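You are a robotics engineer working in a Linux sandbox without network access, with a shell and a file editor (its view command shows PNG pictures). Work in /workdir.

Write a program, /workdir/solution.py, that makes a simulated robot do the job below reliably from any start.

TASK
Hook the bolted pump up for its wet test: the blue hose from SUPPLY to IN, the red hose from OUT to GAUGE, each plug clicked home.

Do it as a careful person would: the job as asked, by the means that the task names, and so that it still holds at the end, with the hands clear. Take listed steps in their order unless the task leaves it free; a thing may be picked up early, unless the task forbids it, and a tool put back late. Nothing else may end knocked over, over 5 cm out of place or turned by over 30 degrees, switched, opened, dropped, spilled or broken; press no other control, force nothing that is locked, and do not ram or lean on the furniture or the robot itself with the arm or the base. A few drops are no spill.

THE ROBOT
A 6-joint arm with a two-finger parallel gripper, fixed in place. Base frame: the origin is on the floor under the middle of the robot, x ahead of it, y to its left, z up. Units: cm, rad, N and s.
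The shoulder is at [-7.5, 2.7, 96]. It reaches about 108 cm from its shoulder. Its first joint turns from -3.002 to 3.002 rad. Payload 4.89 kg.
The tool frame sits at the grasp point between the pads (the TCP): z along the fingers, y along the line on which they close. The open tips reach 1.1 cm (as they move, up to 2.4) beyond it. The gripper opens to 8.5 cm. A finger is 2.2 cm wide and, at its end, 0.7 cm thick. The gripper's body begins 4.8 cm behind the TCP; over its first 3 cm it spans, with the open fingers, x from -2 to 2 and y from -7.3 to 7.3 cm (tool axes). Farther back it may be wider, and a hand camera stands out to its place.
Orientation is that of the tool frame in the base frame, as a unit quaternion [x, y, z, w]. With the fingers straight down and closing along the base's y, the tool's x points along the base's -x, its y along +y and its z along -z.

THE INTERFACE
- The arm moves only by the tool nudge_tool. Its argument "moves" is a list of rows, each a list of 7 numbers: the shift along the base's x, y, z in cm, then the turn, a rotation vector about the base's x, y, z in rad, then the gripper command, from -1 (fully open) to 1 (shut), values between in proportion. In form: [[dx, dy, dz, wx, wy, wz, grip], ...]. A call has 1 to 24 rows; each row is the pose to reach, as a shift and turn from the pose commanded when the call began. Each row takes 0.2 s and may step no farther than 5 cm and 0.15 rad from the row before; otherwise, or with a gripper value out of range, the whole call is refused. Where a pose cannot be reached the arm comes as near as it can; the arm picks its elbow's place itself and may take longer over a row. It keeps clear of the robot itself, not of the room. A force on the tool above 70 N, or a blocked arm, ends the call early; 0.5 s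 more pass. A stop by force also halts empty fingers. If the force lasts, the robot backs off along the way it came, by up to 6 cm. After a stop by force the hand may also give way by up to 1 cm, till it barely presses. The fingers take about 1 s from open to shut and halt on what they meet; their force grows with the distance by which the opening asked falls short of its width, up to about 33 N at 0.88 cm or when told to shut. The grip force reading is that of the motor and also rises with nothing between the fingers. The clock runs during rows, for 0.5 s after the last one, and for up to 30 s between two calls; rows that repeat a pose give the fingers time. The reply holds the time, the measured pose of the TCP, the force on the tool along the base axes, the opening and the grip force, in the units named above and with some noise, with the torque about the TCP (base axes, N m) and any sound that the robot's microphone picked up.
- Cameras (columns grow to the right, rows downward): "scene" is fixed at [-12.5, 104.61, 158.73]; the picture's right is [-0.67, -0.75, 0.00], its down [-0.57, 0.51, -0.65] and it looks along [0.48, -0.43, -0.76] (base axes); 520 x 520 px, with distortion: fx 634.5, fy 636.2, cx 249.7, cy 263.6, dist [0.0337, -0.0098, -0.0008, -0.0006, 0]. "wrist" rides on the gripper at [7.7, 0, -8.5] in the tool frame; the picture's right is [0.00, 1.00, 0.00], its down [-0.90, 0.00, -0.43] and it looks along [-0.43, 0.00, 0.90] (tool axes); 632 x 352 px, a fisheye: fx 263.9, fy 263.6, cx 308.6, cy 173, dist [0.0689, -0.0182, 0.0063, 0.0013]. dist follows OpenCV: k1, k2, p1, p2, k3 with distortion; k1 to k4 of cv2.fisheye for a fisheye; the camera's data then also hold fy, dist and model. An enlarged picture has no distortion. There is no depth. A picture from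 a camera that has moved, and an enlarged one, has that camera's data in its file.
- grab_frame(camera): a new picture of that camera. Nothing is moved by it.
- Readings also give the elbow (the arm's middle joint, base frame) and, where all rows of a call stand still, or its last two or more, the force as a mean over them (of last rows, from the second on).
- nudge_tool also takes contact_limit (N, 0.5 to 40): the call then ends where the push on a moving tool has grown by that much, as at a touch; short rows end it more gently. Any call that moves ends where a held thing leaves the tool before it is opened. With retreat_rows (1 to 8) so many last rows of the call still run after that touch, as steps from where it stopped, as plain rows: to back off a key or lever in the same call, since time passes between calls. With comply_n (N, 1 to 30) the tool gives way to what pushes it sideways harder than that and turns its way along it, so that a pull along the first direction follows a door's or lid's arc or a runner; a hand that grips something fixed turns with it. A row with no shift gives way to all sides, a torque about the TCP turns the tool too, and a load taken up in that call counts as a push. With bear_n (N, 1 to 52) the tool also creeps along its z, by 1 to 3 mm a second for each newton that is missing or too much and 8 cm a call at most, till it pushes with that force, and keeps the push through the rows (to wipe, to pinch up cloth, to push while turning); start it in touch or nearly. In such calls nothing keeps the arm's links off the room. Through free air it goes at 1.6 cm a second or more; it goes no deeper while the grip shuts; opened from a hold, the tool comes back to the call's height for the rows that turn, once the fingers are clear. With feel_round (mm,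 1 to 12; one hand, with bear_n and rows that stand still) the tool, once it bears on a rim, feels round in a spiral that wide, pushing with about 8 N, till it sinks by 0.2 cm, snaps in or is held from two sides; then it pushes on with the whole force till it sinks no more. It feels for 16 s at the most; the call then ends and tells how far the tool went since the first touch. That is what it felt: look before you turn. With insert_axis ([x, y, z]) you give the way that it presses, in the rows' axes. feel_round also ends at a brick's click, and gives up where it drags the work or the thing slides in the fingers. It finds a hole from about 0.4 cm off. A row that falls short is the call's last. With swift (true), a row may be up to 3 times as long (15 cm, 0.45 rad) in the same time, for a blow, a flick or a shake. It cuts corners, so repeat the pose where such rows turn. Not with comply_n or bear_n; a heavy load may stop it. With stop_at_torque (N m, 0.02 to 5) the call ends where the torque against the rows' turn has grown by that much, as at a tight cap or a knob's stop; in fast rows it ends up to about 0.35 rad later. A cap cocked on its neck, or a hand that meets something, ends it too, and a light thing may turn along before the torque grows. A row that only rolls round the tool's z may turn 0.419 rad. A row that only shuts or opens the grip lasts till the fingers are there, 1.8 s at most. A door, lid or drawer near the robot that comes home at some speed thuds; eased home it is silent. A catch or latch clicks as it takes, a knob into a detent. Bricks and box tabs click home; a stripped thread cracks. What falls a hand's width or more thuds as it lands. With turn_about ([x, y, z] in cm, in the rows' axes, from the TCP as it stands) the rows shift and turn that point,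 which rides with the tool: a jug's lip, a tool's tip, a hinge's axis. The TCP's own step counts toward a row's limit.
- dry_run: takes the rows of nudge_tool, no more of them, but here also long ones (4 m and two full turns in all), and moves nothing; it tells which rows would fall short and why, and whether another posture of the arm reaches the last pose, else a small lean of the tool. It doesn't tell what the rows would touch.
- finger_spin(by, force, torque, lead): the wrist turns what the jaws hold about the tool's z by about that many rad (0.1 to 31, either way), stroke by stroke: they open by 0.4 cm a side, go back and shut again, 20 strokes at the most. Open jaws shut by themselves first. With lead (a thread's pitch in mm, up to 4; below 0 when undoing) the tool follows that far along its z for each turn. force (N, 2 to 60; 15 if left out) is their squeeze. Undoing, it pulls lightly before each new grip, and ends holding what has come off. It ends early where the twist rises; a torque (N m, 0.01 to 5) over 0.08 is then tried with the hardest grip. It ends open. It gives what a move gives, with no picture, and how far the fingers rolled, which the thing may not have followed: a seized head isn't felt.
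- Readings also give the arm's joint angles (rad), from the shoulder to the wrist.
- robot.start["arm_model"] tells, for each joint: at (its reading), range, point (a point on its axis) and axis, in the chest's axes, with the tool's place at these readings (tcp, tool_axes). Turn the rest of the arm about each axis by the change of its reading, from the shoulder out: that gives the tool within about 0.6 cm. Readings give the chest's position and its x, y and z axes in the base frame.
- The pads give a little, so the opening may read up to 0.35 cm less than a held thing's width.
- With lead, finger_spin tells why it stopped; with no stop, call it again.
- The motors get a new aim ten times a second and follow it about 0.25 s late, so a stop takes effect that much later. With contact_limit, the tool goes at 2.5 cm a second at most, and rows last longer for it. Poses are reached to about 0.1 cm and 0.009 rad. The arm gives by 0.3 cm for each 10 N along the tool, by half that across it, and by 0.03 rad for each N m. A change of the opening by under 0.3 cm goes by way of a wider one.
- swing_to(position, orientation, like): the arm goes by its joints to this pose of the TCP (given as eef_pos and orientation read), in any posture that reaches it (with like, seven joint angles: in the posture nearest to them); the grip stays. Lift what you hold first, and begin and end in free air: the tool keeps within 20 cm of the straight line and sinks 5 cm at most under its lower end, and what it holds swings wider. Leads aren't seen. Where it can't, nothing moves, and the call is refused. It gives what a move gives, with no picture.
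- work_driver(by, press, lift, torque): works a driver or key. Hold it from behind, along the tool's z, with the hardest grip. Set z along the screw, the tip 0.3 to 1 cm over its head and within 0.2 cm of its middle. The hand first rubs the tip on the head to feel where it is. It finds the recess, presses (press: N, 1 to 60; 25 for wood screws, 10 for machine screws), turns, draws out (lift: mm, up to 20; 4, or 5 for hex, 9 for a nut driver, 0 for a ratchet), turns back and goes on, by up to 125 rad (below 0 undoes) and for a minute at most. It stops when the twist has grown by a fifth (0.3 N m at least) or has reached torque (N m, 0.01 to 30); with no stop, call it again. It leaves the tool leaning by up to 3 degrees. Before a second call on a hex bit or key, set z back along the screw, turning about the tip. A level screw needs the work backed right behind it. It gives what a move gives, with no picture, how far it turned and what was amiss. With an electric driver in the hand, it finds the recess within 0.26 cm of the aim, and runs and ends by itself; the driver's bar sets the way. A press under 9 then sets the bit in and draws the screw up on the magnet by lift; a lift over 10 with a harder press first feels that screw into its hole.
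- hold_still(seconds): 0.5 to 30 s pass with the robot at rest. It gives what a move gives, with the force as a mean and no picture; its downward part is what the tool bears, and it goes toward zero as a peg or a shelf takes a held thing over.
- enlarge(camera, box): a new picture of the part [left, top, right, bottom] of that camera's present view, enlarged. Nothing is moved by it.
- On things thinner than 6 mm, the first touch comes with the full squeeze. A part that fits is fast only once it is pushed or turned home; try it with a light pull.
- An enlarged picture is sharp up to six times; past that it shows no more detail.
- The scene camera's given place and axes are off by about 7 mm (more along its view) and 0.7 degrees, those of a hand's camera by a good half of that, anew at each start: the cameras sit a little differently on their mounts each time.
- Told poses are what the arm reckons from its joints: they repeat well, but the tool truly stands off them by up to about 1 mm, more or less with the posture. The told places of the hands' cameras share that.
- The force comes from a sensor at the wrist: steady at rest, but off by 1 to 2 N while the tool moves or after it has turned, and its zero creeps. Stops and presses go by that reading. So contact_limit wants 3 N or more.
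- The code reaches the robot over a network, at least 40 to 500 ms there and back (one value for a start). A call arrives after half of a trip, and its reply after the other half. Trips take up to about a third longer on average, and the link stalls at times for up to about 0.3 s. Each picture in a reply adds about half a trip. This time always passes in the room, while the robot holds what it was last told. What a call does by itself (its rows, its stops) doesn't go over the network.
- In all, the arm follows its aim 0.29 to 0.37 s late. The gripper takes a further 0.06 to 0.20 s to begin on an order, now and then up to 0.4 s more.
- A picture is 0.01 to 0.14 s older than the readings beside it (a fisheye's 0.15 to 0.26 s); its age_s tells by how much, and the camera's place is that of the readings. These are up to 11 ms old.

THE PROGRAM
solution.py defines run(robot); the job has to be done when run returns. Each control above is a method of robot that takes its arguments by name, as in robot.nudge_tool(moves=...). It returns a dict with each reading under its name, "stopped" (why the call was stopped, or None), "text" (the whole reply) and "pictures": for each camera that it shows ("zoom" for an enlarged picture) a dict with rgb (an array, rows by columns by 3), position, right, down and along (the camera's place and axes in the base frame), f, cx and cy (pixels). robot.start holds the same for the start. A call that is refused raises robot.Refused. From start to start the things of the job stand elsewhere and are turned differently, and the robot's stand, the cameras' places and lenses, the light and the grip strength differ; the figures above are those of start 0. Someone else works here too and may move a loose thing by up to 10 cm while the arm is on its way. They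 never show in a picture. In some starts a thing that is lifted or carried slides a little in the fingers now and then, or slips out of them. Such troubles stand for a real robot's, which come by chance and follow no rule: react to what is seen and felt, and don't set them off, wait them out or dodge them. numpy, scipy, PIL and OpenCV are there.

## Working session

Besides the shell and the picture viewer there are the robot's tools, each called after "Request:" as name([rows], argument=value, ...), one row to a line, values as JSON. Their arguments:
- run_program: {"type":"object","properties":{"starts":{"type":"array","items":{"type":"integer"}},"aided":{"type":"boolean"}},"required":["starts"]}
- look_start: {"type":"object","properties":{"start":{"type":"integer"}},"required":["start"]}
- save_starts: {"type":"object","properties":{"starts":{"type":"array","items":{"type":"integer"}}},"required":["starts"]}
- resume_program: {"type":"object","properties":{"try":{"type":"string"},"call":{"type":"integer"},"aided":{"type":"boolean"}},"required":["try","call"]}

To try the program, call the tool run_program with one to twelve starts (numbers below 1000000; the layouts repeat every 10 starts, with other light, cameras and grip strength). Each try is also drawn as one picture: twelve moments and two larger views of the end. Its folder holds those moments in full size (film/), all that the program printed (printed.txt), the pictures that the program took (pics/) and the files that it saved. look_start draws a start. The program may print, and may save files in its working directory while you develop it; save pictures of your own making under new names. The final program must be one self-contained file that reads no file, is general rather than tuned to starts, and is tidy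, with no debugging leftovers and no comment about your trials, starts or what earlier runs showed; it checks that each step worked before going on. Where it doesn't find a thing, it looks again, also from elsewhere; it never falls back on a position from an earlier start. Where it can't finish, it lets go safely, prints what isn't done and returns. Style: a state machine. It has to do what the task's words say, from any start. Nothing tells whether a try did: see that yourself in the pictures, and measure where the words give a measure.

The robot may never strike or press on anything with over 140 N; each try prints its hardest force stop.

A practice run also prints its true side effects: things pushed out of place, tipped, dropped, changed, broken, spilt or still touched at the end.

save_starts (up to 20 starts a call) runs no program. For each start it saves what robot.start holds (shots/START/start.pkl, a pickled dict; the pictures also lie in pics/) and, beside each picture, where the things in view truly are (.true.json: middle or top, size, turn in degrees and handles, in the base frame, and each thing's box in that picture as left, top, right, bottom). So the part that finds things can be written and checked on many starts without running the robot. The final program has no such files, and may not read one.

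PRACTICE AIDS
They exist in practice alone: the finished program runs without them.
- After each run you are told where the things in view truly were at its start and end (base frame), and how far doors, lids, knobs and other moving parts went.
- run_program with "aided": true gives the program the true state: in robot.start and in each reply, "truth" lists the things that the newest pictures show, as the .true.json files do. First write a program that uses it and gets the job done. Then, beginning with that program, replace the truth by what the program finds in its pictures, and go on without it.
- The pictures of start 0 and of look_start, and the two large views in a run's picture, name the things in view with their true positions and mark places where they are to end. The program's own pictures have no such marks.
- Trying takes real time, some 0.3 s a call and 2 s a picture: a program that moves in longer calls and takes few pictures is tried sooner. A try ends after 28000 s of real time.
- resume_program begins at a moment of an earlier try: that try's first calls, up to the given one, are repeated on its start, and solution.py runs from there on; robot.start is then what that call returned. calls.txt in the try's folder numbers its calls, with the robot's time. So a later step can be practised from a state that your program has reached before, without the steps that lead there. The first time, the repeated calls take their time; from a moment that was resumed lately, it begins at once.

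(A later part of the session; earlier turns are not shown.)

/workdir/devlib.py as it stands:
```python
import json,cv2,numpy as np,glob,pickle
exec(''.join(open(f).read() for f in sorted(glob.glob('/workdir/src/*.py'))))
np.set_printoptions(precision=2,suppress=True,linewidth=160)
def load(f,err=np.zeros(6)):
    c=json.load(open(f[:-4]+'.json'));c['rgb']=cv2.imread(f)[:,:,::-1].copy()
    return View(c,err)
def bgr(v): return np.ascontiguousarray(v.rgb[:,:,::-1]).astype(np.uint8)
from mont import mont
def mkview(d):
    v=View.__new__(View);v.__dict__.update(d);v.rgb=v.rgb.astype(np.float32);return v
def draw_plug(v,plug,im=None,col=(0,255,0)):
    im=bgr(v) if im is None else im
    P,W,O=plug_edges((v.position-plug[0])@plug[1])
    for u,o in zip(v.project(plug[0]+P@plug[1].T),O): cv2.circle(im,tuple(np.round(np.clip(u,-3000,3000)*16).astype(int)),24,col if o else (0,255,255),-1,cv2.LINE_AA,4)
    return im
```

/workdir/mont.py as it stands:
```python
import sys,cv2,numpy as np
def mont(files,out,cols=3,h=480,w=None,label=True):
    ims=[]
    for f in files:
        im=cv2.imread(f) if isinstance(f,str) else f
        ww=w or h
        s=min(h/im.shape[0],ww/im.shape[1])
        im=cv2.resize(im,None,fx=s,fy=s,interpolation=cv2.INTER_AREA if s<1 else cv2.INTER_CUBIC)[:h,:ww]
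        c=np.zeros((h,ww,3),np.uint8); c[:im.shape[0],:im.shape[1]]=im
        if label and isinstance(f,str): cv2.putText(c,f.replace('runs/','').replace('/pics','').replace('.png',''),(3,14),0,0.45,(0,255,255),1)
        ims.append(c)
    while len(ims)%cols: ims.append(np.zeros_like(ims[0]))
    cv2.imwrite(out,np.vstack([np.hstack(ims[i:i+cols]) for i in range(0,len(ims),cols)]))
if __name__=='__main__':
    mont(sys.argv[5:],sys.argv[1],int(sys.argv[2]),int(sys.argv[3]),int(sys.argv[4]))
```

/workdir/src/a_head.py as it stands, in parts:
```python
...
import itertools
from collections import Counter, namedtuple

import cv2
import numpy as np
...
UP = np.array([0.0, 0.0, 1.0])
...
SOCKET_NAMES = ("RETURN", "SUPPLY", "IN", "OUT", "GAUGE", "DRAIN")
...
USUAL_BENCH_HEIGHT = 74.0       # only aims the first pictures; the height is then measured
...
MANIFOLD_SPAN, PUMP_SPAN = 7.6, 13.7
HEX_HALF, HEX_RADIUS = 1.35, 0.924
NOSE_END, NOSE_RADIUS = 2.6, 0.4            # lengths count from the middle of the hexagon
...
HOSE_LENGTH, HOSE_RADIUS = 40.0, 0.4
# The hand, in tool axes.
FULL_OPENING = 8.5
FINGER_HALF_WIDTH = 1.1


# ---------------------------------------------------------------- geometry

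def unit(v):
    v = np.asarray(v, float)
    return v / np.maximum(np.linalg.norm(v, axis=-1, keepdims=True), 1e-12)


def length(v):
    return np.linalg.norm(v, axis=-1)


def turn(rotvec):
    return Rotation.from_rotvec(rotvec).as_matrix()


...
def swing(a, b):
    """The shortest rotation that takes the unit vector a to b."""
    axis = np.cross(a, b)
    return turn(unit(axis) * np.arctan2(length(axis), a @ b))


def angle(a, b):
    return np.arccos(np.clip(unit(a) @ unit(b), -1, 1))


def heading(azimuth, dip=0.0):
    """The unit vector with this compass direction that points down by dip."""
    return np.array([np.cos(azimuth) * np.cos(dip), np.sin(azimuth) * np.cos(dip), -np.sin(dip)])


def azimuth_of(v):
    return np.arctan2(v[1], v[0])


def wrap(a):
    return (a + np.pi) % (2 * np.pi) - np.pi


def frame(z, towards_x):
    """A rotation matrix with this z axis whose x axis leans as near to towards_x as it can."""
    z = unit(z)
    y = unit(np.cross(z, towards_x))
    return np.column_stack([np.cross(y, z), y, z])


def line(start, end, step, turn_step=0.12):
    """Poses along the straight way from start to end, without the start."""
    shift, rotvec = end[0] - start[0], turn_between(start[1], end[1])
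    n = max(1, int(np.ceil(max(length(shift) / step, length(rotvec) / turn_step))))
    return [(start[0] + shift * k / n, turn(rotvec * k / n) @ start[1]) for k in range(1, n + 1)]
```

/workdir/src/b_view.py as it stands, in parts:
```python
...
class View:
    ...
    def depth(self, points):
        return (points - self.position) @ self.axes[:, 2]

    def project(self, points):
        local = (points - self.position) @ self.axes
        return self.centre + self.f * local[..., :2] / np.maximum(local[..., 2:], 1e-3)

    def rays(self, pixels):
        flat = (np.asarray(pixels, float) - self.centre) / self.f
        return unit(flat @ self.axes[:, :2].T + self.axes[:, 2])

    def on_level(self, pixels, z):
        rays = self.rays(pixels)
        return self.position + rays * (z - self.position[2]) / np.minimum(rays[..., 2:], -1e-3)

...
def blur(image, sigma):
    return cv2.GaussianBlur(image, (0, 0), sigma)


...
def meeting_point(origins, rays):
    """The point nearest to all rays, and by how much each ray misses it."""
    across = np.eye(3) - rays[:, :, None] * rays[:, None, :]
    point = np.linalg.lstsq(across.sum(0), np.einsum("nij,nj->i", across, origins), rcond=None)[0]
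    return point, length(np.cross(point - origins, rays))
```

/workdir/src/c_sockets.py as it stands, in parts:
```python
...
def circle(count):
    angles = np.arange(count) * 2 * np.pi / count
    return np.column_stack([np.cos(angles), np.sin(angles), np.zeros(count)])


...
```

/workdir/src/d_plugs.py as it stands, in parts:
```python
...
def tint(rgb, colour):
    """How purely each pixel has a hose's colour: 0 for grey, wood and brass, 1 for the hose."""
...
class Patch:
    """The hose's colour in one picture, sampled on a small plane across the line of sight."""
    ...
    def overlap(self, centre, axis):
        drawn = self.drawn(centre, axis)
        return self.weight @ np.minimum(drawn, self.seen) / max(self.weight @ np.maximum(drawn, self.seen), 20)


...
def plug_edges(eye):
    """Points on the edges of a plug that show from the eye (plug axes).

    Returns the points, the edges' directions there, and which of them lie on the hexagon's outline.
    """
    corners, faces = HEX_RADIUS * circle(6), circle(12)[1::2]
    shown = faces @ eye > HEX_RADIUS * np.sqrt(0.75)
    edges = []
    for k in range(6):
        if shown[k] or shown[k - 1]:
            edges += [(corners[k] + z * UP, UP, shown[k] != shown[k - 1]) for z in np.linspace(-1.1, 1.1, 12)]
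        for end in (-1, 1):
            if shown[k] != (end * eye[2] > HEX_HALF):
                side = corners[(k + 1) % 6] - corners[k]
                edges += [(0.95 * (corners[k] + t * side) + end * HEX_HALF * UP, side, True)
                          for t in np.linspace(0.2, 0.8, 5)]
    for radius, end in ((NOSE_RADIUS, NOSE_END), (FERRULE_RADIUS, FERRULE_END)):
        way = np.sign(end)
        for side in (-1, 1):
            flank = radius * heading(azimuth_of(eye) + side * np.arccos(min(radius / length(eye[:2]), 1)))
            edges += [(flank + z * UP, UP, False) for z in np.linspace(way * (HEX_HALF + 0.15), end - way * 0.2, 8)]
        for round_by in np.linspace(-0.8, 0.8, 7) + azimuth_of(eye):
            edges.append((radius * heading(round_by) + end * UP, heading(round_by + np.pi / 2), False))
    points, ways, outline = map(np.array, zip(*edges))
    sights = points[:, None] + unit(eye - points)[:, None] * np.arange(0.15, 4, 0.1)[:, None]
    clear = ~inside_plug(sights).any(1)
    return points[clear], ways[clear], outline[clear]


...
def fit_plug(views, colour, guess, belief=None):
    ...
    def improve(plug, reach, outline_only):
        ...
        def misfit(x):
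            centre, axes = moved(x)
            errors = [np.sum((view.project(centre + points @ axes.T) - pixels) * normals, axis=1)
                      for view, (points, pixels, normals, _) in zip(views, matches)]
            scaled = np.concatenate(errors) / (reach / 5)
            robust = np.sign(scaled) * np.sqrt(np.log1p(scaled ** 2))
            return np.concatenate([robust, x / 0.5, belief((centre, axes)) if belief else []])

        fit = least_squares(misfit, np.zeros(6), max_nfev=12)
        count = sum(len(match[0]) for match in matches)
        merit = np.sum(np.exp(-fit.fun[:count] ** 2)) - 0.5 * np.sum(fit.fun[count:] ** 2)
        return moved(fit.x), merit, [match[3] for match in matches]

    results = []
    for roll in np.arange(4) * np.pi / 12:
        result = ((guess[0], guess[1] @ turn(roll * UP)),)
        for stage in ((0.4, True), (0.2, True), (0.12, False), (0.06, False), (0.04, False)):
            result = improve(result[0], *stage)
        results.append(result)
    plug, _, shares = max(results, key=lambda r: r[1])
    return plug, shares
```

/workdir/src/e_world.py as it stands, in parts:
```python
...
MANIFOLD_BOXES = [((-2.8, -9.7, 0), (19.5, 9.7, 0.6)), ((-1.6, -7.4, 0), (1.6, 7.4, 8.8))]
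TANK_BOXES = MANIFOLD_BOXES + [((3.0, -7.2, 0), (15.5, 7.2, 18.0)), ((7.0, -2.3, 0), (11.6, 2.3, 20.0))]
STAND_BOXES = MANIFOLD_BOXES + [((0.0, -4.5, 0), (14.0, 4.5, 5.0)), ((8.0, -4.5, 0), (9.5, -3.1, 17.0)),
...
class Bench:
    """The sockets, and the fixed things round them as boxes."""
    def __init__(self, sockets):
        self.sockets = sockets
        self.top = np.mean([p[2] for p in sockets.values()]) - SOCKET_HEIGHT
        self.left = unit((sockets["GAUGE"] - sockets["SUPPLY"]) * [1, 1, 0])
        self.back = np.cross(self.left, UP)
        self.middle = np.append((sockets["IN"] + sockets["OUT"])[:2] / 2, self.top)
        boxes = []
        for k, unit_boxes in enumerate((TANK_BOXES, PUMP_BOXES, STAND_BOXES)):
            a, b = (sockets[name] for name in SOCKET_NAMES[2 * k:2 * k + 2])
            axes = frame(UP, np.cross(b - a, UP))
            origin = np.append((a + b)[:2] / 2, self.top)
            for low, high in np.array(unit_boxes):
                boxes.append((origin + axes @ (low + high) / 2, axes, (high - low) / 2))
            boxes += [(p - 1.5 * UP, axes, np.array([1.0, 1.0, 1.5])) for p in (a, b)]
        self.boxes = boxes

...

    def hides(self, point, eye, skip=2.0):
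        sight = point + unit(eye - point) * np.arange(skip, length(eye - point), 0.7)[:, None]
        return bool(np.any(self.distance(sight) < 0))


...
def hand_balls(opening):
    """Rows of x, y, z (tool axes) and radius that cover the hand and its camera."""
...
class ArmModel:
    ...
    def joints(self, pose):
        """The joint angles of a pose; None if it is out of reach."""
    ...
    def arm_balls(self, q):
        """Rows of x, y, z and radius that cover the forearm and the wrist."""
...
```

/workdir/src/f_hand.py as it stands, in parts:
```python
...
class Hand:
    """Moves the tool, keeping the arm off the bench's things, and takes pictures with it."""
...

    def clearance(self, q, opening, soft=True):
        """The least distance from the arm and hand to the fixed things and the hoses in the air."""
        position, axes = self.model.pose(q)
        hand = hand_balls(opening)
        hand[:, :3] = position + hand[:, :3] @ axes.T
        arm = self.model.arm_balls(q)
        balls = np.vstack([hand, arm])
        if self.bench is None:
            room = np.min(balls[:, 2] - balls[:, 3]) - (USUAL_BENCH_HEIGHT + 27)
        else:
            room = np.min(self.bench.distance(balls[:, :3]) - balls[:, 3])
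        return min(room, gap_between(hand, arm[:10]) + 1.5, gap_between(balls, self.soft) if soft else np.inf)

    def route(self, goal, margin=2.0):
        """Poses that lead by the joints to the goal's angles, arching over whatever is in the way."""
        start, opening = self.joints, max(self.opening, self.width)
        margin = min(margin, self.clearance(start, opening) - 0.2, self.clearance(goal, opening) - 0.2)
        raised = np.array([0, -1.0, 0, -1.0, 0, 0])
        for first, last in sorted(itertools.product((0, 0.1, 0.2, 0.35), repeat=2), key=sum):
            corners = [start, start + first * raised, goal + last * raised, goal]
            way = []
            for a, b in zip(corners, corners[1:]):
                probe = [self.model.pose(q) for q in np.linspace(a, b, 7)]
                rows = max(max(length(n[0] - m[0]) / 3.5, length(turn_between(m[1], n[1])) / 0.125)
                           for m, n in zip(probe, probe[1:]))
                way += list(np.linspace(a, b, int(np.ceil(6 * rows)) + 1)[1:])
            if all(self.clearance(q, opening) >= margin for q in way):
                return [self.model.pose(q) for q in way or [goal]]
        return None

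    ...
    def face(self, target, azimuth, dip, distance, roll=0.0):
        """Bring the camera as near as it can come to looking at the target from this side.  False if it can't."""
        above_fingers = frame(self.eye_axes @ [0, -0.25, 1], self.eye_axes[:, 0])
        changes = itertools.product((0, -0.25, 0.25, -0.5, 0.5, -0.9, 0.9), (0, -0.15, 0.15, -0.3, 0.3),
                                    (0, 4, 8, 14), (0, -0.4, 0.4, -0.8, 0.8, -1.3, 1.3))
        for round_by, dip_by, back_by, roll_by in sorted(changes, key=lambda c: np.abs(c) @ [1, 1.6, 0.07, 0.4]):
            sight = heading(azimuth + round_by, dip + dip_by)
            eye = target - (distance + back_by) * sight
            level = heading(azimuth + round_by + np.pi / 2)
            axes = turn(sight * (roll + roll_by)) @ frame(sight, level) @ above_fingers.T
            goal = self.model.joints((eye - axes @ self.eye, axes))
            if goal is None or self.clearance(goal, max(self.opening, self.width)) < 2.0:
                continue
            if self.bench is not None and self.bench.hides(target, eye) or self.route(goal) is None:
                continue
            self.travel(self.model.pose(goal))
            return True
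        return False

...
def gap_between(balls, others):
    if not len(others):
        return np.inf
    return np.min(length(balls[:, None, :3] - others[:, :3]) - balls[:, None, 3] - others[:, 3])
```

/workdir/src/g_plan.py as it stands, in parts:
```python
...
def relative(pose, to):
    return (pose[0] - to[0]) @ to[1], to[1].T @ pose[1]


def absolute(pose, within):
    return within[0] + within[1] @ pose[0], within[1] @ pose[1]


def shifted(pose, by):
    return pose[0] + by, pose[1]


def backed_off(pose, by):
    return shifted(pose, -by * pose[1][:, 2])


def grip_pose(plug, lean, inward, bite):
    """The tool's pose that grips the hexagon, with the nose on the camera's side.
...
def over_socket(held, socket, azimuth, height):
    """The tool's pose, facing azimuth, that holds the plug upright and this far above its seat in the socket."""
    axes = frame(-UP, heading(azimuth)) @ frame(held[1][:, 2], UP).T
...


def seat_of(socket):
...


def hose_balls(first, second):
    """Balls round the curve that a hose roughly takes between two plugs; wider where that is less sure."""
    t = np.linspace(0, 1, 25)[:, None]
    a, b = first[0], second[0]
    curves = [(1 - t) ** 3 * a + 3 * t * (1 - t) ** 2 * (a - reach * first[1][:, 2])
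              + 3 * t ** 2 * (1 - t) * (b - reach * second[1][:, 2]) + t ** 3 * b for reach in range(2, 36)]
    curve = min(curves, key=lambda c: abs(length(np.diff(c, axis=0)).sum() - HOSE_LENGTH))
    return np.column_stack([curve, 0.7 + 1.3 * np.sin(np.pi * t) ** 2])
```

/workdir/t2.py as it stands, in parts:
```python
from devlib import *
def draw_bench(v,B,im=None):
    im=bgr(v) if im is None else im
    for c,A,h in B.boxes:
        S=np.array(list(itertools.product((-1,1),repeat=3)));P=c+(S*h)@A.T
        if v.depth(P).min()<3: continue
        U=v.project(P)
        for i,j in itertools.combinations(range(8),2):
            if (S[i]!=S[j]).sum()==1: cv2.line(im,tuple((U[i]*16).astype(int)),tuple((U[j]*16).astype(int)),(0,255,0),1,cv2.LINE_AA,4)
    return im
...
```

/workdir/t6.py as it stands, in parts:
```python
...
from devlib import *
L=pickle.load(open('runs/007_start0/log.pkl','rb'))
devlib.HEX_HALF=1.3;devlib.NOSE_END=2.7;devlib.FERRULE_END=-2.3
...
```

View /workdir/v/m.png

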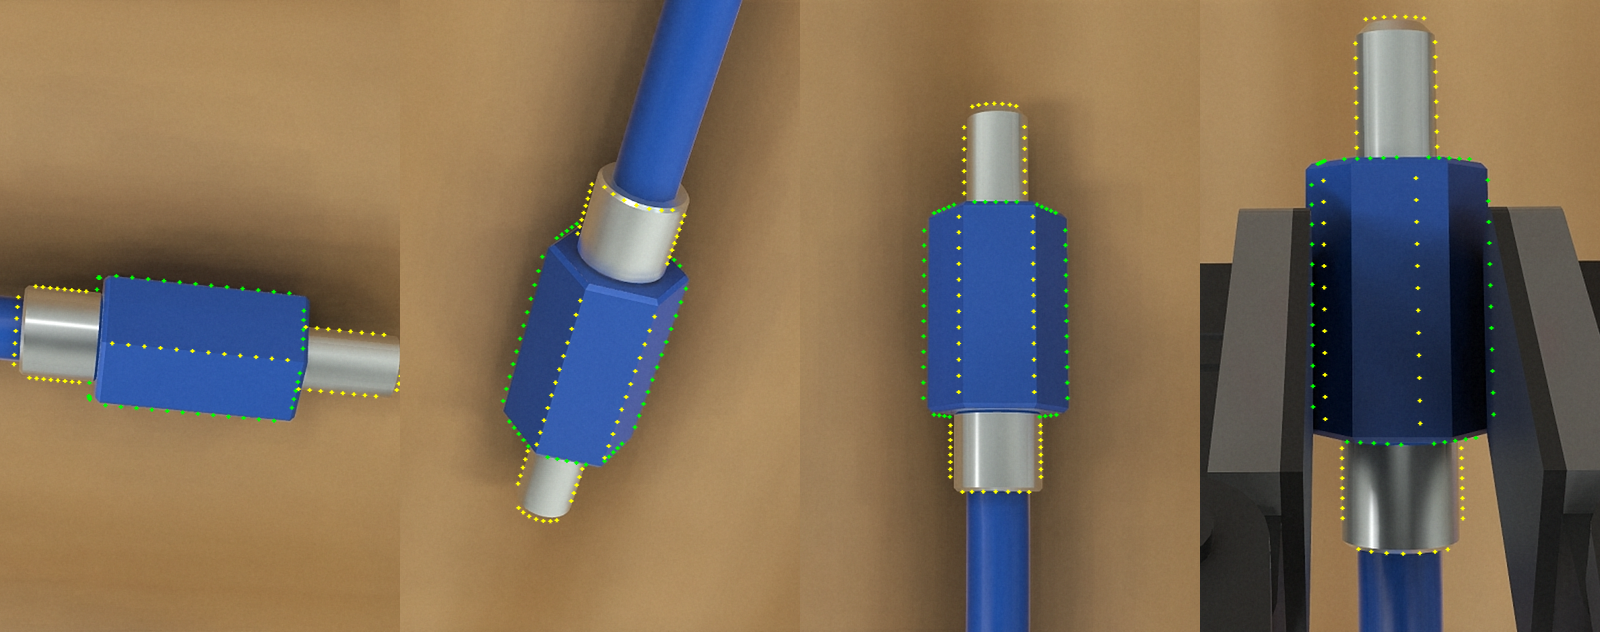

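```bash
cd /workdir; cat > ed.py <<'E'
def sub(f,a,b,n=1):
    f='/workdir/src/'+f+'.py';s=open(f).read()
    assert s.count(a)==n,(s.count(a),a)
    open(f,'w').write(s.replace(a,b))
def between(f,a,b,new):
    f='/workdir/src/'+f+'.py';s=open(f).read()
    assert s.count(a)==1,(s.count(a),a)
    i=s.index(a);j=s.index(b,i)
    open(f,'w').write(s[:i]+new+s[j:])
E
python3 - <<'E'
from ed import *
between('a_head','HEX_HALF, HEX_RADIUS','HOSE_LENGTH','''HEX_HALF, HEX_RADIUS = 1.3, 0.918
NOSE_END, NOSE_RADIUS, NOSE_CHAMFER = 2.7, 0.4, 0.12    # ends count from the middle of the hexagon
FERRULE_END, FERRULE_RADIUS = -2.3, 0.55
''')
sub('a_head','FULL_OPENING = 8.5\n','FULL_OPENING, GRIP_OPENING = 8.5, 4.2\n')
sub('a_head','FINGER_HALF_WIDTH = 1.1\n','''FINGER_HALF_WIDTH = 1.1

STAND_OFF = 5.0                 # the fingers wait this far from a plug
HOVER = 3.0                     # a plug waits this far above its seat
''')
sub('a_head','from collections import Counter, namedtuple\n','from collections import Counter, namedtuple\nfrom enum import Enum, auto\n')
between('d_plugs','        for round_by in np.linspace(-0.8, 0.8, 7) + azimuth_of(eye):','    points, ways, outline = map','''    arcs = ((FERRULE_RADIUS - 0.02, FERRULE_END, 0), (NOSE_RADIUS, NOSE_END - NOSE_CHAMFER, 0),
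            (NOSE_RADIUS - NOSE_CHAMFER, NOSE_END, np.pi * (eye[2] > NOSE_END)))
    for radius, z, side in arcs:
        for round_by in np.linspace(-0.8, 0.8, 7) + azimuth_of(eye) + side:
            edges.append((radius * heading(round_by) + z * UP, heading(round_by + np.pi / 2), False))
''')
sub('d_plugs','''            return np.concatenate([robust, x / 0.5, belief''','''            roll = x[3:] @ plug[1][:, 2] / (0.02 if outline_only else 0.5)
            return np.concatenate([robust, x / 0.5, [roll], belief''')
sub('d_plugs','np.arange(4) * np.pi / 12','np.arange(6) * np.pi / 18')
sub('d_plugs','''    return plug, shares

''','''    return plug, shares


def colour_overlap(view, colour, plug):
    """How well (0 to 1) the colour in a picture agrees with a plug at this pose."""
    return Patch(view, tint(blur(view.rgb, 1.0), colour), plug[0]).overlap(plug[0], plug[1][:, 2])

''')
between('f_hand','    def clearance(','    def route(','''    def clearance(self, q, opening, pad_allowance=0.0):
        """The least distance from the arm and hand to the fixed things and the hoses in the air.

        The finger pads count as farther off than they are by pad_allowance.
        """
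        if q is None:
            return -np.inf
        position, axes = self.model.pose(q)
        hand = hand_balls(opening)
        hand[:, :3] = position + hand[:, :3] @ axes.T
        hand[hand[:, 3] < 1.0, 3] -= pad_allowance
        arm = self.model.arm_balls(q)
        balls = np.vstack([hand, arm])
        if self.bench is None:
            room = np.min(balls[:, 2] - balls[:, 3]) - (USUAL_BENCH_HEIGHT + 27)
        else:
            room = np.min(self.bench.distance(balls[:, :3]) - balls[:, 3])
        return min(room, gap_between(hand, arm[:10]) + 1.5, gap_between(balls, self.soft))

    def can_follow(self, corners):
        """Whether the joints can take the tool along straight lines through these poses."""
        way = [self.model.joints(pose) for a, b in zip(corners, corners[1:]) for pose in [a] + line(a, b, 3.0, 0.2)]
        return all(q is not None for q in way) and np.abs(np.diff(way, axis=0)).max() < 1.0

''')
sub('f_hand','if goal is None or self.clearance(goal, max','if self.clearance(goal, max')
between('e_world','        self.boxes = boxes','    def hides','''        centres, axes, self.halves = map(np.array, zip(*boxes))
        self.axes = np.hstack(axes)
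        self.centres = np.einsum("ni,nij->nj", centres, axes)

    def distance(self, points):
        """From each point to the nearest fixed surface; below zero inside."""
        beyond = np.abs((points @ self.axes).reshape(len(points), -1, 3) - self.centres) - self.halves
        to_boxes = length(np.maximum(beyond, 0)) + np.minimum(beyond.max(-1), 0)
        return np.minimum(to_boxes.min(-1), points[:, 2] - self.top)

''')
E
cat >> src/g_plan.py <<'E'
def standing_plug(bench, socket, azimuth):
    """Where the loose end comes to stand when the hose arches from a socket toward azimuth."""
    way = heading(azimuth)
    return np.append(socket[:2] + 7.2 * way[:2], bench.top + NOSE_END), frame(-UP - 0.28 * way, way)


def arch_azimuth(tool_azimuth, side):
    """The way that a hose arches from an upright plug in the fingers, if it bends to this side (1 is left)."""
    return tool_azimuth + side * 1.2


def seatings(hand, held, socket):
    """(azimuth, room) for each side from which the hand can seat a plug that it holds like this."""
    options = []
    for azimuth in azimuth_of(hand.bench.back) + np.radians(np.arange(-40, 91, 5)):
        seated = over_socket(held, socket, azimuth, 0.0)
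        others = (shifted(seated, -UP), shifted(seated, 2 * HOVER * UP), backed_off(seated, 8.0))
        if all(hand.model.joints(pose) is not None for pose in others):
            room = hand.clearance(hand.model.joints(seated), GRIP_OPENING, pad_allowance=3.0)
            if room > 0.8:
                options.append((azimuth, room))
    return options


def grips(hand, plug, lean):
    """(pose, room) for each side from which the fingers can get round the plug at this lean."""
    options = []
    for inward in circle(36) @ frame(plug[1][:, 2], heading(0.0, 1.56)).T:
        for bite in (1.1, 0.85, 0.6):
            pose = grip_pose(plug, lean, inward, bite)
            q = hand.model.joints(pose) if pose[1][2, 2] < -0.15 else None
            if hand.clearance(q, GRIP_OPENING) > 0.05:
                corners = [backed_off(pose, STAND_OFF), pose, shifted(pose, 4 * UP)]
                room = min(hand.clearance(hand.model.joints(c), GRIP_OPENING, pad_allowance=3.0) for c in corners[:2])
                if room > 0.6 and hand.can_follow(corners):
                    options.append((pose, room))
                break
    return options


def tethered_way(bench, grip, held, socket, azimuth):
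    """Corners of the way for a plug whose hose is fast at its other end: up first, then across."""
    hover = over_socket(held, socket, azimuth, HOVER)
    centre, axes = absolute(held, grip)
    upright = swing(axes[:, 2], -UP) @ grip[1]
    raised = np.append(centre[:2] - 1.5 * bench.back[:2], max(socket[2] + HEX_HALF + HOVER + 0.5, centre[2] + 3))
    return [shifted(grip, 3 * UP), (raised - upright @ held[0], upright), hover]


Plan = namedtuple("Plan", "cost grip azimuth side")


def plan_plugging(hand, plug, other, socket, tethered):
    """The best grip on a plug with the side from which to seat it; other is the hose's other plug, if known.

    A first plug is seated so that the loose end comes to stand in the open, a second so that the hose twists least.
    """
    bench, plans = hand.bench, []
    for lean in np.radians(np.arange(30, 76, 5)):
        options = grips(hand, plug, lean)
        ways_in = seatings(hand, relative(plug, options[0][0]), socket) if options else []
        for (grip, grip_room), (azimuth, seat_room) in itertools.product(options, ways_in):
            cost = abs(lean - 0.9) + max(2.2 - grip_room, 0) ** 2 + max(2.2 - seat_room, 0) ** 2
            side = 1 if other is None else np.sign((other[0] - plug[0]) @ grip[1][:, 1])
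            if tethered:
                facing = azimuth_of(swing(plug[1][:, 2], -UP) @ grip[1][:, 2])
                hose_swing = azimuth_of(socket - other[0]) - azimuth_of(plug[0] - other[0])
                cost += 0.4 * abs(wrap(azimuth - facing - hose_swing))
            else:
                cost += 1.5 * wrap(arch_azimuth(azimuth, side) - azimuth_of(bench.left - bench.back)) ** 2
                cost += 3 * abs(grip[1][2, 1])
            plans.append(Plan(cost, grip, azimuth, side))
    for plan in sorted(plans, key=lambda p: p.cost):
        if not tethered or hand.can_follow(tethered_way(bench, plan.grip, relative(plug, plan.grip), socket, plan.azimuth)):
            return plan
    return None


def plan_relaying(hand, plug, other, socket, worth):
    """A grip on a lying plug and a pose to let go at, after which plugging it costs less than worth."""
    bench = hand.bench
    place = bench.middle - 12 * bench.back + 0.8 * UP
    towards = place - plug[0]
    options = [grip for lean in np.radians([90, 100, 80, 110, 70, 120, 60])
               for grip, _ in sorted(grips(hand, plug, lean), key=lambda option: abs(option[0][1][2, 1]))[:1]]
    level = swing(plug[1][:, 2], unit(plug[1][:, 2] * [1, 1, 0]))
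    for reach, yaw in itertools.product((10, 16, 24), (0, 0.4, -0.4, 0.9, -0.9)) if options else ():
        along = np.clip(towards @ bench.left, -reach, reach)
        laid = place + (along - towards @ bench.left) * bench.left, turn(yaw * UP) @ level @ plug[1]
        for grip in options:
            end = absolute(relative(grip, plug), laid)
            corners = [grip, shifted(grip, 3 * UP), shifted(end, 3 * UP), end]
            if hand.can_follow(corners) and hand.clearance(hand.model.joints(end), GRIP_OPENING) > 0:
                plan = plan_plugging(hand, laid, other and absolute(relative(other, plug), laid), socket, False)
                if plan and plan.cost < worth:
                    return grip, end
                break
    return None


E
cat > t7.py <<'E'
from devlib import *
import time
class Rb: pass
for s in range(10):
    rb=Rb();rb.start=pickle.load(open(f'shots/{s}/start.pkl','rb'));h=Hand(rb)
    x,y={0:(41,64.1),1:(41,54.1),2:(46,59.1),3:(41,59.1),4:(41,54.1),5:(46,64.1),6:(51,54.1),7:(51,54.1),8:(56,54.1),9:(46,54.1)}[s]
    h.bench=B=Bench({n:np.array([x,y+d,84.85]) for n,d in zip(SOCKET_NAMES,(-24.4,-16.8,0,13.77,30.6,38.2))})
    T=json.load(open(f'shots/{s}/pics/000_scene.true.json'))['things']
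    for col,so in (('blue','SUPPLY'),('red','OUT')):
        H=[t for t in T if t['name']==col+' test hose'][0];P=[]
        for t in T:
            if t['name']==col+' hose plug':
                c=np.array(t['centre']);k=min(np.array(H['corners']),key=lambda k:length(k-c));a=unit((c-k)*[1,1,0]);P.append((c-.2*a,frame(a,UP)))
        if col=='red': h.soft=hose_balls(seat_of(B.sockets['SUPPLY']),seat_of(B.sockets['IN']))
        out=[];t=time.time()
        for p,o in (P,P[::-1]):
            pl=plan_plugging(h,p,o,B.sockets[so],False)
            out.append(pl and np.array([pl.cost,np.degrees(angle(pl.grip[1][:,2],p[1][:,2])),np.degrees(pl.azimuth),pl.side]))
            if np.cross(p[1][:,2],o[0]-p[0])[2]<0 and (pl is None or pl.cost>1.5):
                r=plan_relaying(h,p,o,B.sockets[so],1.0);out.append(('relay',r and (r[0][0],r[1][0])))
        S=B.sockets[so];f=standing_plug(B,S,2.2);h.soft=np.vstack([h.soft,hose_balls(seat_of(S),f)[:-2]])
        pl=plan_plugging(h,f,seat_of(S),B.sockets['IN' if col=='blue' else 'GAUGE'],True)
        print(s,col,*out,'| 2nd',pl and np.array([pl.cost,np.degrees(angle(pl.grip[1][:,2],f[1][:,2])),np.degrees(azimuth_of(pl.grip[1][:,2])),np.degrees(pl.azimuth)]),round(time.time()-t,1))
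E
python3 t7.py | sed 's/array//g'
```

```text
0 blue [ 0.39 50.   40.    1.  ] [  6.23  50.   -40.    -1.  ] | 2nd [  0.21  45.    10.48 -25.  ] 2.8
0 red [  8.84  70.   -20.    -1.  ] [ 0.79 75.   40.    1.  ] | 2nd None 1.3
1 blue [ 0.66 50.   35.    1.  ] None | 2nd [  0.23  45.    10.48 -25.  ] 2.8
1 red [  6.23  50.   -40.    -1.  ] [ 0.38 60.   45.    1.  ] | 2nd [ 2.01 50.   30.83 10.  ] 3.1
2 blue [ 0.39 50.   40.    1.  ] [  9.01  70.   -40.    -1.  ] | 2nd [  0.22  45.    10.48 -25.  ] 2.9
2 red None None ('relay', (([36.54, 78.46, 76.49]), ([33.73, 68.41, 76.49]))) | 2nd [ 1.44 50.   30.83 10.  ] 2.0
3 blue [ 0.39 50.   40.    1.  ] [  6.56  70.   -40.    -1.  ] | 2nd [  0.22  45.    10.48 -25.  ] 3.1
3 red [  7.46  60.   -30.    -1.  ] [ 0.83 60.   40.    1.  ] | 2nd [ 2.47 55.   32.98 10.  ] 1.9
4 blue [ 0.51 50.   35.    1.  ] None | 2nd [  0.23  45.    10.48 -25.  ] 2.7
4 red [  6.27  55.   -40.    -1.  ] [ 1.1 55.  40.   1. ] | 2nd [ 1.98 50.   30.83 10.  ] 2.0
5 blue None ('relay', None) [  6.23  50.   -40.    -1.  ] | 2nd [  0.23  45.    10.48 -25.  ] 2.8
5 red [  8.84  70.   -20.    -1.  ] None ('relay', (([34.13, 78.99, 76.49]), ([33.75, 71.42, 76.49]))) | 2nd None 2.1
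6 blue [ 0.39 50.   40.    1.  ] [  6.23  50.   -40.    -1.  ] | 2nd [  0.13  45.    10.48 -10.  ] 3.2
6 red [  7.16  75.   -35.    -1.  ] None ('relay', None) | 2nd [ 0.67 50.   30.83  5.  ] 1.7
7 blue [ 0.39 50.   40.    1.  ] None | 2nd [  0.13  45.    10.48 -10.  ] 2.5
7 red [  7.16  75.   -35.    -1.  ] None ('relay', (([41.47, 82.17, 76.34]), ([38.95, 72.17, 76.34]))) | 2nd [ 0.67 50.   30.83  5.  ] 2.0
8 blue [ 0.39 50.   40.    1.  ] None | 2nd [  0.13  45.    10.48 -10.  ] 3.1
8 red [  6.89  60.   -35.    -1.  ] [ 0.62 75.   50.    1.  ] | 2nd [ 0.44 50.   30.83  0.  ] 1.8
9 blue [ 0.39 50.   40.    1.  ] [  6.23  50.   -40.    -1.  ] | 2nd [  0.21  45.    10.48 -25.  ] 2.8
9 red [  6.98  65.   -35.    -1.  ] [ 0.56 70.   45.    1.  ] | 2nd [ 1.44 50.   30.83 10.  ] 1.5
```

```bash
cd /workdir; cat > t8.py <<'E'
from devlib import *
class Rb: pass
rb=Rb();rb.start=pickle.load(open(f'shots/0/start.pkl','rb'));h=Hand(rb)
def why(pose,op=GRIP_OPENING):
    q=h.model.joints(pose)
    if q is None: return 'IK'
    hb=hand_balls(op);loc=hb.copy();hb[:,:3]=pose[0]+hb[:,:3]@pose[1].T;hb[hb[:,3]<1,3]-=3;ab=h.model.arm_balls(q);b=np.vstack([hb,ab])
    d=h.bench.distance(b[:,:3])-b[:,3];tag=''
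    if len(h.soft):
        d2=(length(b[:,None,:3]-h.soft[:,:3])-b[:,None,3]-h.soft[:,3]).min(1)
        if d2.min()<d.min(): d=d2;tag='s'
    i=d.argmin();return f'{d[i]:.1f}{tag}'+(str(np.round(loc[i,:3]).astype(int).tolist()).replace(' ','') if i<len(hb) else f'a{i-len(hb)}')
for x,y in ((41,54.1),(46,64.1)):
    h.bench=B=Bench({n:np.array([x,y+d,84.85]) for n,d in zip(SOCKET_NAMES,(-24.4,-16.8,0,13.77,30.6,38.2))})
    p=(np.zeros(3),frame([1,0,0],UP));h.soft=np.zeros((0,4))
    for so in ('SUPPLY','OUT','GAUGE'):
        if so=='OUT': h.soft=hose_balls(seat_of(B.sockets['SUPPLY']),seat_of(B.sockets['IN']))
        for lean in (35,45,55,70):
            held=relative(p,grip_pose(p,np.radians(lean),-UP,.6))
            print(x,y,so,lean,*[f'{az}:'+why(over_socket(held,B.sockets[so],np.radians(az),0)) for az in (30,40,50,60,70)])
from t2 import draw_bench
L=pickle.load(open('runs/007_start0/log.pkl','rb'))
B=Bench({n:np.array([41,64.07+d,84.85]) for n,d in zip(SOCKET_NAMES,(-24.4,-16.8,0,13.77,30.6,38.2))})
V=[mkview(d) for d in L['standing'][0]];P=L['standing'][1];ims=[]
for v in V:
    im=draw_bench(v,B)
    for b in hose_balls(seat_of(B.sockets['SUPPLY']),P[0]): cv2.circle(im,tuple(v.project(b[:3]).astype(int)),int(b[3]*v.f/v.depth(b[:3])),(0,255,255),1)
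    ims.append(im)
ims.append(draw_bench(load('runs/002_start0/pics/011_zoom.png',np.array([-.6,0,.22,0,0,0])),B))
mont([i[100:] for i in ims],'v/m.png',2,532,632)
E
python3 - <<'E'
s=open('/workdir/t2.py').read().replace("for c,A,h in B.boxes:","for k,h in enumerate(B.halves):\n        A=B.axes[:,3*k:3*k+3];c=A@B.centres[k]")
open('/workdir/t2.py','w').write(s)
E
python3 t8.py
```

```text
41 54.1 SUPPLY 35 30:2.5[0,-4,-3] 40:1.6[0,-4,-3] 50:0.8[0,-4,-3] 60:-0.4[0,-5,-6] 70:-1.4[0,-5,-6]
41 54.1 SUPPLY 45 30:3.0[0,-4,-3] 40:2.1[0,-4,-3] 50:1.1[0,-4,-3] 60:0.1[0,-5,-6] 70:-1.2[0,-5,-6]
41 54.1 SUPPLY 55 30:2.9[0,-4,-3] 40:2.4[0,-4,-3] 50:1.4[0,-4,-3] 60:0.4[0,-4,-3] 70:-0.9[0,-5,-6]
41 54.1 SUPPLY 70 30:2.0[0,-4,-3] 40:IK 50:1.7[0,-4,-3] 60:0.6[0,-4,-3] 70:-0.7[0,-5,-6]
41 54.1 OUT 35 30:-0.6sa10 40:-1.6sa10 50:-2.4sa10 60:-2.7sa10 70:-2.5sa9
41 54.1 OUT 45 30:2.6sa10 40:1.0sa10 50:-0.7sa10 60:-1.7sa10 70:-1.7sa9
41 54.1 OUT 55 30:3.5[0,-4,-3] 40:3.1sa10 50:0.6sa10 60:-0.7sa10 70:-0.7sa9
41 54.1 OUT 70 30:2.5[0,-4,-3] 40:2.5[0,-4,-3] 50:1.1a10 60:-0.9a10 70:-2.9a10
41 54.1 GAUGE 35 30:4.3[1,2,2] 40:4.4[1,2,2] 50:2.3sa10 60:0.3sa8 70:-1.2sa8
41 54.1 GAUGE 45 30:4.1[1,2,2] 40:3.3sa10 50:0.2sa10 60:-2.8sa10 70:-4.1sa8
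41 54.1 GAUGE 55 30:4.0[1,2,2] 40:3.2sa10 50:-0.3sa10 60:-3.6sa10 70:-4.2sa9
41 54.1 GAUGE 70 30:3.5a10 40:1.4a10 50:-1.0a10 60:-3.1a10 70:-3.0a11
46 64.1 SUPPLY 35 30:2.5[0,-4,-3] 40:1.6[0,-4,-3] 50:0.8[0,-4,-3] 60:-0.4[0,-5,-6] 70:-1.4[0,-5,-6]
46 64.1 SUPPLY 45 30:3.0[0,-4,-3] 40:2.1[0,-4,-3] 50:1.1[0,-4,-3] 60:0.1[0,-5,-6] 70:-1.2[0,-5,-6]
46 64.1 SUPPLY 55 30:2.9[0,-4,-3] 40:2.4[0,-4,-3] 50:1.4[0,-4,-3] 60:0.4[0,-4,-3] 70:-0.9[0,-5,-6]
46 64.1 SUPPLY 70 30:2.0[0,-4,-3] 40:1.7[0,-4,-3] 50:1.7[0,-4,-3] 60:0.6[0,-4,-3] 70:-0.7[0,-5,-6]
46 64.1 OUT 35 30:-0.8sa10 40:-1.9sa10 50:-2.9sa10 60:-3.2sa10 70:-3.0sa11
46 64.1 OUT 45 30:2.5sa10 40:0.8sa10 50:-1.1sa10 60:-2.3sa10 70:-2.3sa9
46 64.1 OUT 55 30:3.5[0,-4,-3] 40:2.9sa10 50:0.2sa10 60:-1.4sa10 70:-1.4sa9
46 64.1 OUT 70 30:2.5[0,-4,-3] 40:2.5[0,-4,-3] 50:0.7a10 60:-1.5a10 70:-2.5a10
46 64.1 GAUGE 35 30:IK 40:3.4sa7 50:1.5sa7 60:-0.5sa8 70:-2.3sa8
46 64.1 GAUGE 45 30:4.1[1,2,2] 40:3.3sa10 50:0.2sa10 60:-2.7sa10 70:-4.1sa8
46 64.1 GAUGE 55 30:4.0[1,2,2] 40:3.2sa10 50:-0.3sa10 60:-3.8sa10 70:-4.4sa9
46 64.1 GAUGE 70 30:3.6a10 40:1.4a10 50:-1.0a10 60:-3.1a10 70:-3.2a11
```

View /workdir/v/m.png

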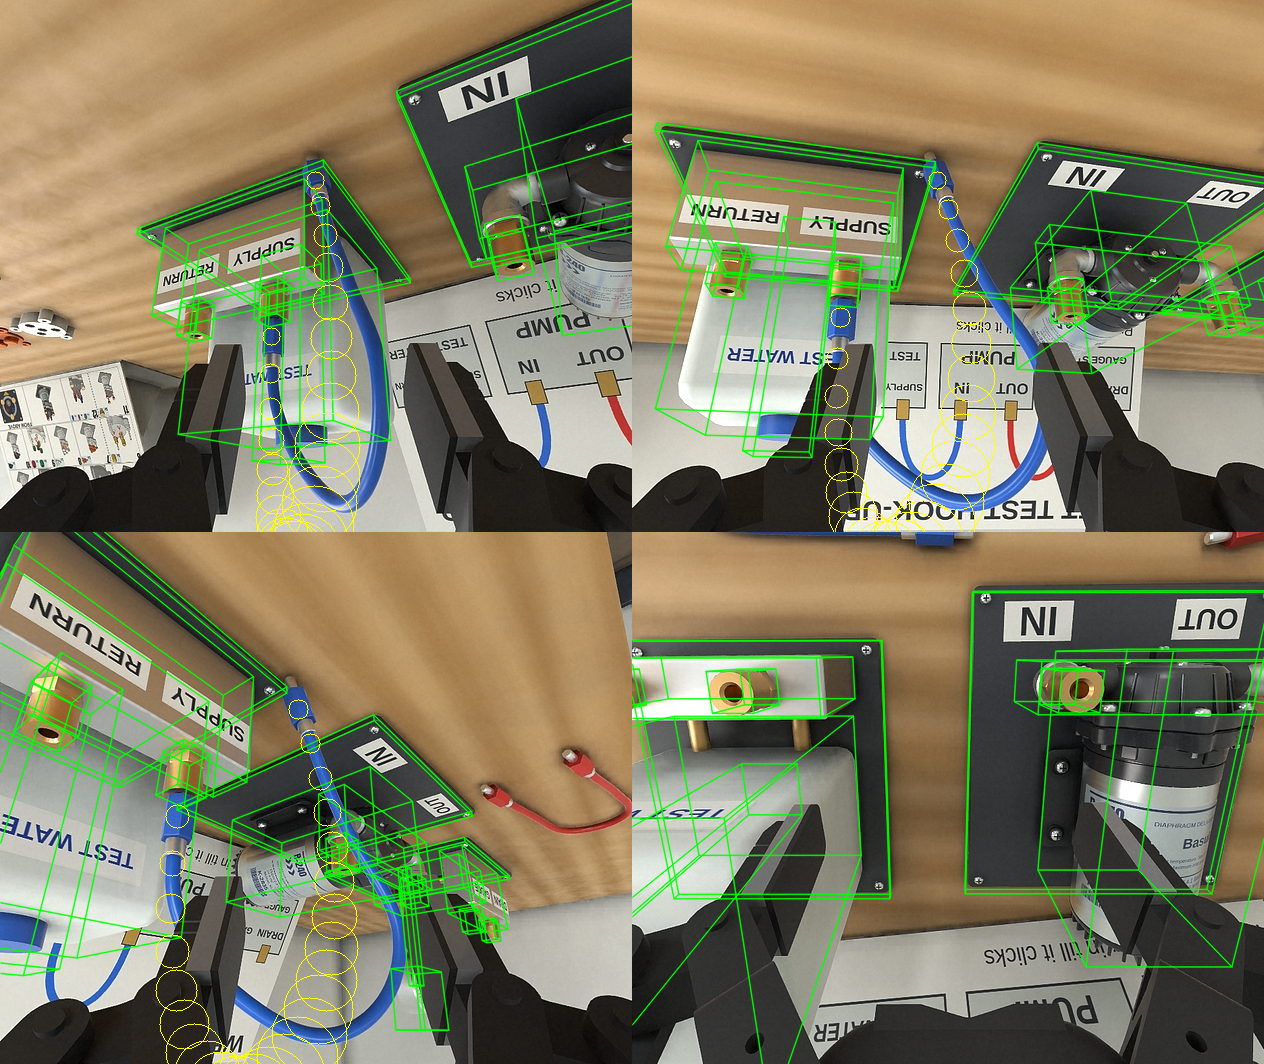

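```bash
cd /workdir; python3 - <<'E'
from ed import *
between('g_plan','    t = np.linspace(0, 1, 25)[:, None]','def standing_plug','''    t = np.linspace(0, 1, 17)[:, None]
    step = HOSE_LENGTH / (len(t) - 1)
    start, end = ([plug[0], plug[0] - step * plug[1][:, 2]] for plug in (first, second))
    arch = (1 - t) * start[1] + t * end[1] + 12 * np.sin(np.pi * t) * UP

    def curve(x):
        return np.vstack([start, x.reshape(-1, 3), end[::-1]])

    def strain(x):
        points = curve(x)
        stretch, bend = length(np.diff(points, axis=0)) - step, np.diff(points, 2, axis=0)
        return np.concatenate([6 * stretch, bend.ravel(), 0.02 * (points[:, 2] - first[0][2] + 20)])

    points = curve(least_squares(strain, arch[2:-2].ravel(), max_nfev=60).x)
    return np.column_stack([points, 0.8 + 1.2 * np.sin(np.pi * t) ** 2])


''')
from devlib import *
L=pickle.load(open('runs/007_start0/log.pkl','rb'));V=[mkview(d) for d in L['standing'][0]];P=L['standing'][1]
v=load('runs/002_start0/pics/011_zoom.png',np.array([-.6,0,.22,0,0,0]))
O=np.array([41,43.47,74])
print('tank front',v.on_level([760-632,747-432],74.8)-O)
def tri(*o): p,m=meeting_point(np.array([v.position for v,_ in o]),np.array([v.rays(u) for v,u in o]));return p
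print('cap front top',tri((V[0],[300,543]),(V[1],[790-632,538]))-O)
print('dial',V[2].on_level([427,975-432],92)-[41,98.5,74])
print(hose_balls(seat_of(np.array([41,47.27,84.85])),P[0])-[41,47.27,0,0])
print(hose_balls(seat_of(np.array([41,47.27,84.85])),seat_of(np.array([41,64,84.85])))[8])
E
```

```text
tank front [ 5.38 -0.16  0.8 ]
cap front top [10.31  0.54 18.56]
dial [ -0.8  -21.62  18.  ]
[[ 0.    0.   86.15  0.8 ]
 [ 0.    0.   88.65  0.85]
 [-0.2   0.26 91.13  0.98]
 [-0.71  0.92 93.48  1.17]
 [-1.58  2.07 95.51  1.4 ]
 [-2.81  3.71 96.92  1.63]
 [-4.27  5.66 97.41  1.82]
 [-5.71  7.59 96.81  1.95]
 [-6.84  9.14 95.23  2.  ]
 [-7.49 10.05 93.01  1.95]
 [-7.63 10.28 90.54  1.82]
 [-7.34  9.95 88.08  1.63]
 [-6.76  9.23 85.77  1.4 ]
 [-6.02  8.29 83.57  1.17]
 [-5.24  7.31 81.41  0.98]
 [-4.53  6.44 79.18  0.85]
 [-4.02  5.84 76.8   0.8 ]]
[ 41.    55.64 101.77   2.  ]
```

```bash
cd /workdir; python3 - <<'E'
from ed import *
sub('e_world','((3.0, -7.2, 0), (15.5, 7.2, 18.0)), ((7.0, -2.3, 0), (11.6, 2.3, 20.0))','((4.8, -7.2, 0), (19.5, 7.2, 17.5)), ((10.0, -2.3, 0), (14.8, 2.3, 19.2))')
E
python3 t7.py | sed 's/array//g;s/  */ /g'
```

```text
0 blue [ 0.12 50. 55. 1. ] [ 6.23 50. -40. -1. ] | 2nd [ 0.49 45. 19.26 -35. ] 2.9
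0 red [ 8.84 70. -20. -1. ] [ 0.79 75. 40. 1. ] | 2nd None 1.2
1 blue [ 0.29 50. 60. 1. ] None | 2nd [ 0.49 45. 19.26 -35. ] 1.8
1 red [ 6.23 50. -40. -1. ] [ 0.4 55. 40. 1. ] | 2nd None 2.5
2 blue [ 0.12 50. 55. 1. ] [ 9.01 70. -40. -1. ] | 2nd [ 0.49 45. 19.26 -35. ] 2.6
2 red None None ('relay', (([36.54, 78.46, 76.49]), ([33.73, 68.41, 76.49]))) | 2nd None 1.9
3 blue [ 0.11 50. 55. 1. ] [ 6.56 70. -40. -1. ] | 2nd [ 0.49 45. 19.26 -35. ] 3.0
3 red [ 7.46 60. -30. -1. ] [ 0.63 60. 40. 1. ] | 2nd None 1.5
4 blue [ 0.14 50. 60. 1. ] None | 2nd [ 0.49 45. 19.26 -35. ] 2.4
4 red [ 6.27 55. -40. -1. ] [ 1.1 55. 40. 1. ] | 2nd None 2.0
5 blue None ('relay', None) [ 6.23 50. -40. -1. ] | 2nd [ 0.49 45. 19.26 -35. ] 2.4
5 red [ 8.84 70. -20. -1. ] None ('relay', (([34.13, 78.99, 76.49]), ([33.75, 71.42, 76.49]))) | 2nd None 1.9
6 blue [ 0.12 50. 55. 1. ] [ 6.23 50. -40. -1. ] | 2nd [ 0.49 45. 19.26 -35. ] 3.6
6 red [ 7.16 75. -35. -1. ] None ('relay', None) | 2nd None 1.9
7 blue [ 0.12 50. 55. 1. ] None | 2nd [ 0.49 45. 19.26 -35. ] 1.9
7 red [ 7.16 75. -35. -1. ] None ('relay', (([41.47, 82.17, 76.34]), ([38.95, 72.17, 76.34]))) | 2nd None 1.8
8 blue [ 0.12 50. 55. 1. ] None | 2nd [ 0.49 45. 19.26 -35. ] 2.3
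8 red [ 6.89 60. -35. -1. ] [ 0.66 75. 50. 1. ] | 2nd None 1.1
9 blue [ 0.12 50. 55. 1. ] [ 6.23 50. -40. -1. ] | 2nd [ 0.49 45. 19.26 -35. ] 1.8
9 red [ 6.98 65. -35. -1. ] [ 0.56 70. 45. 1. ] | 2nd None 1.1
```

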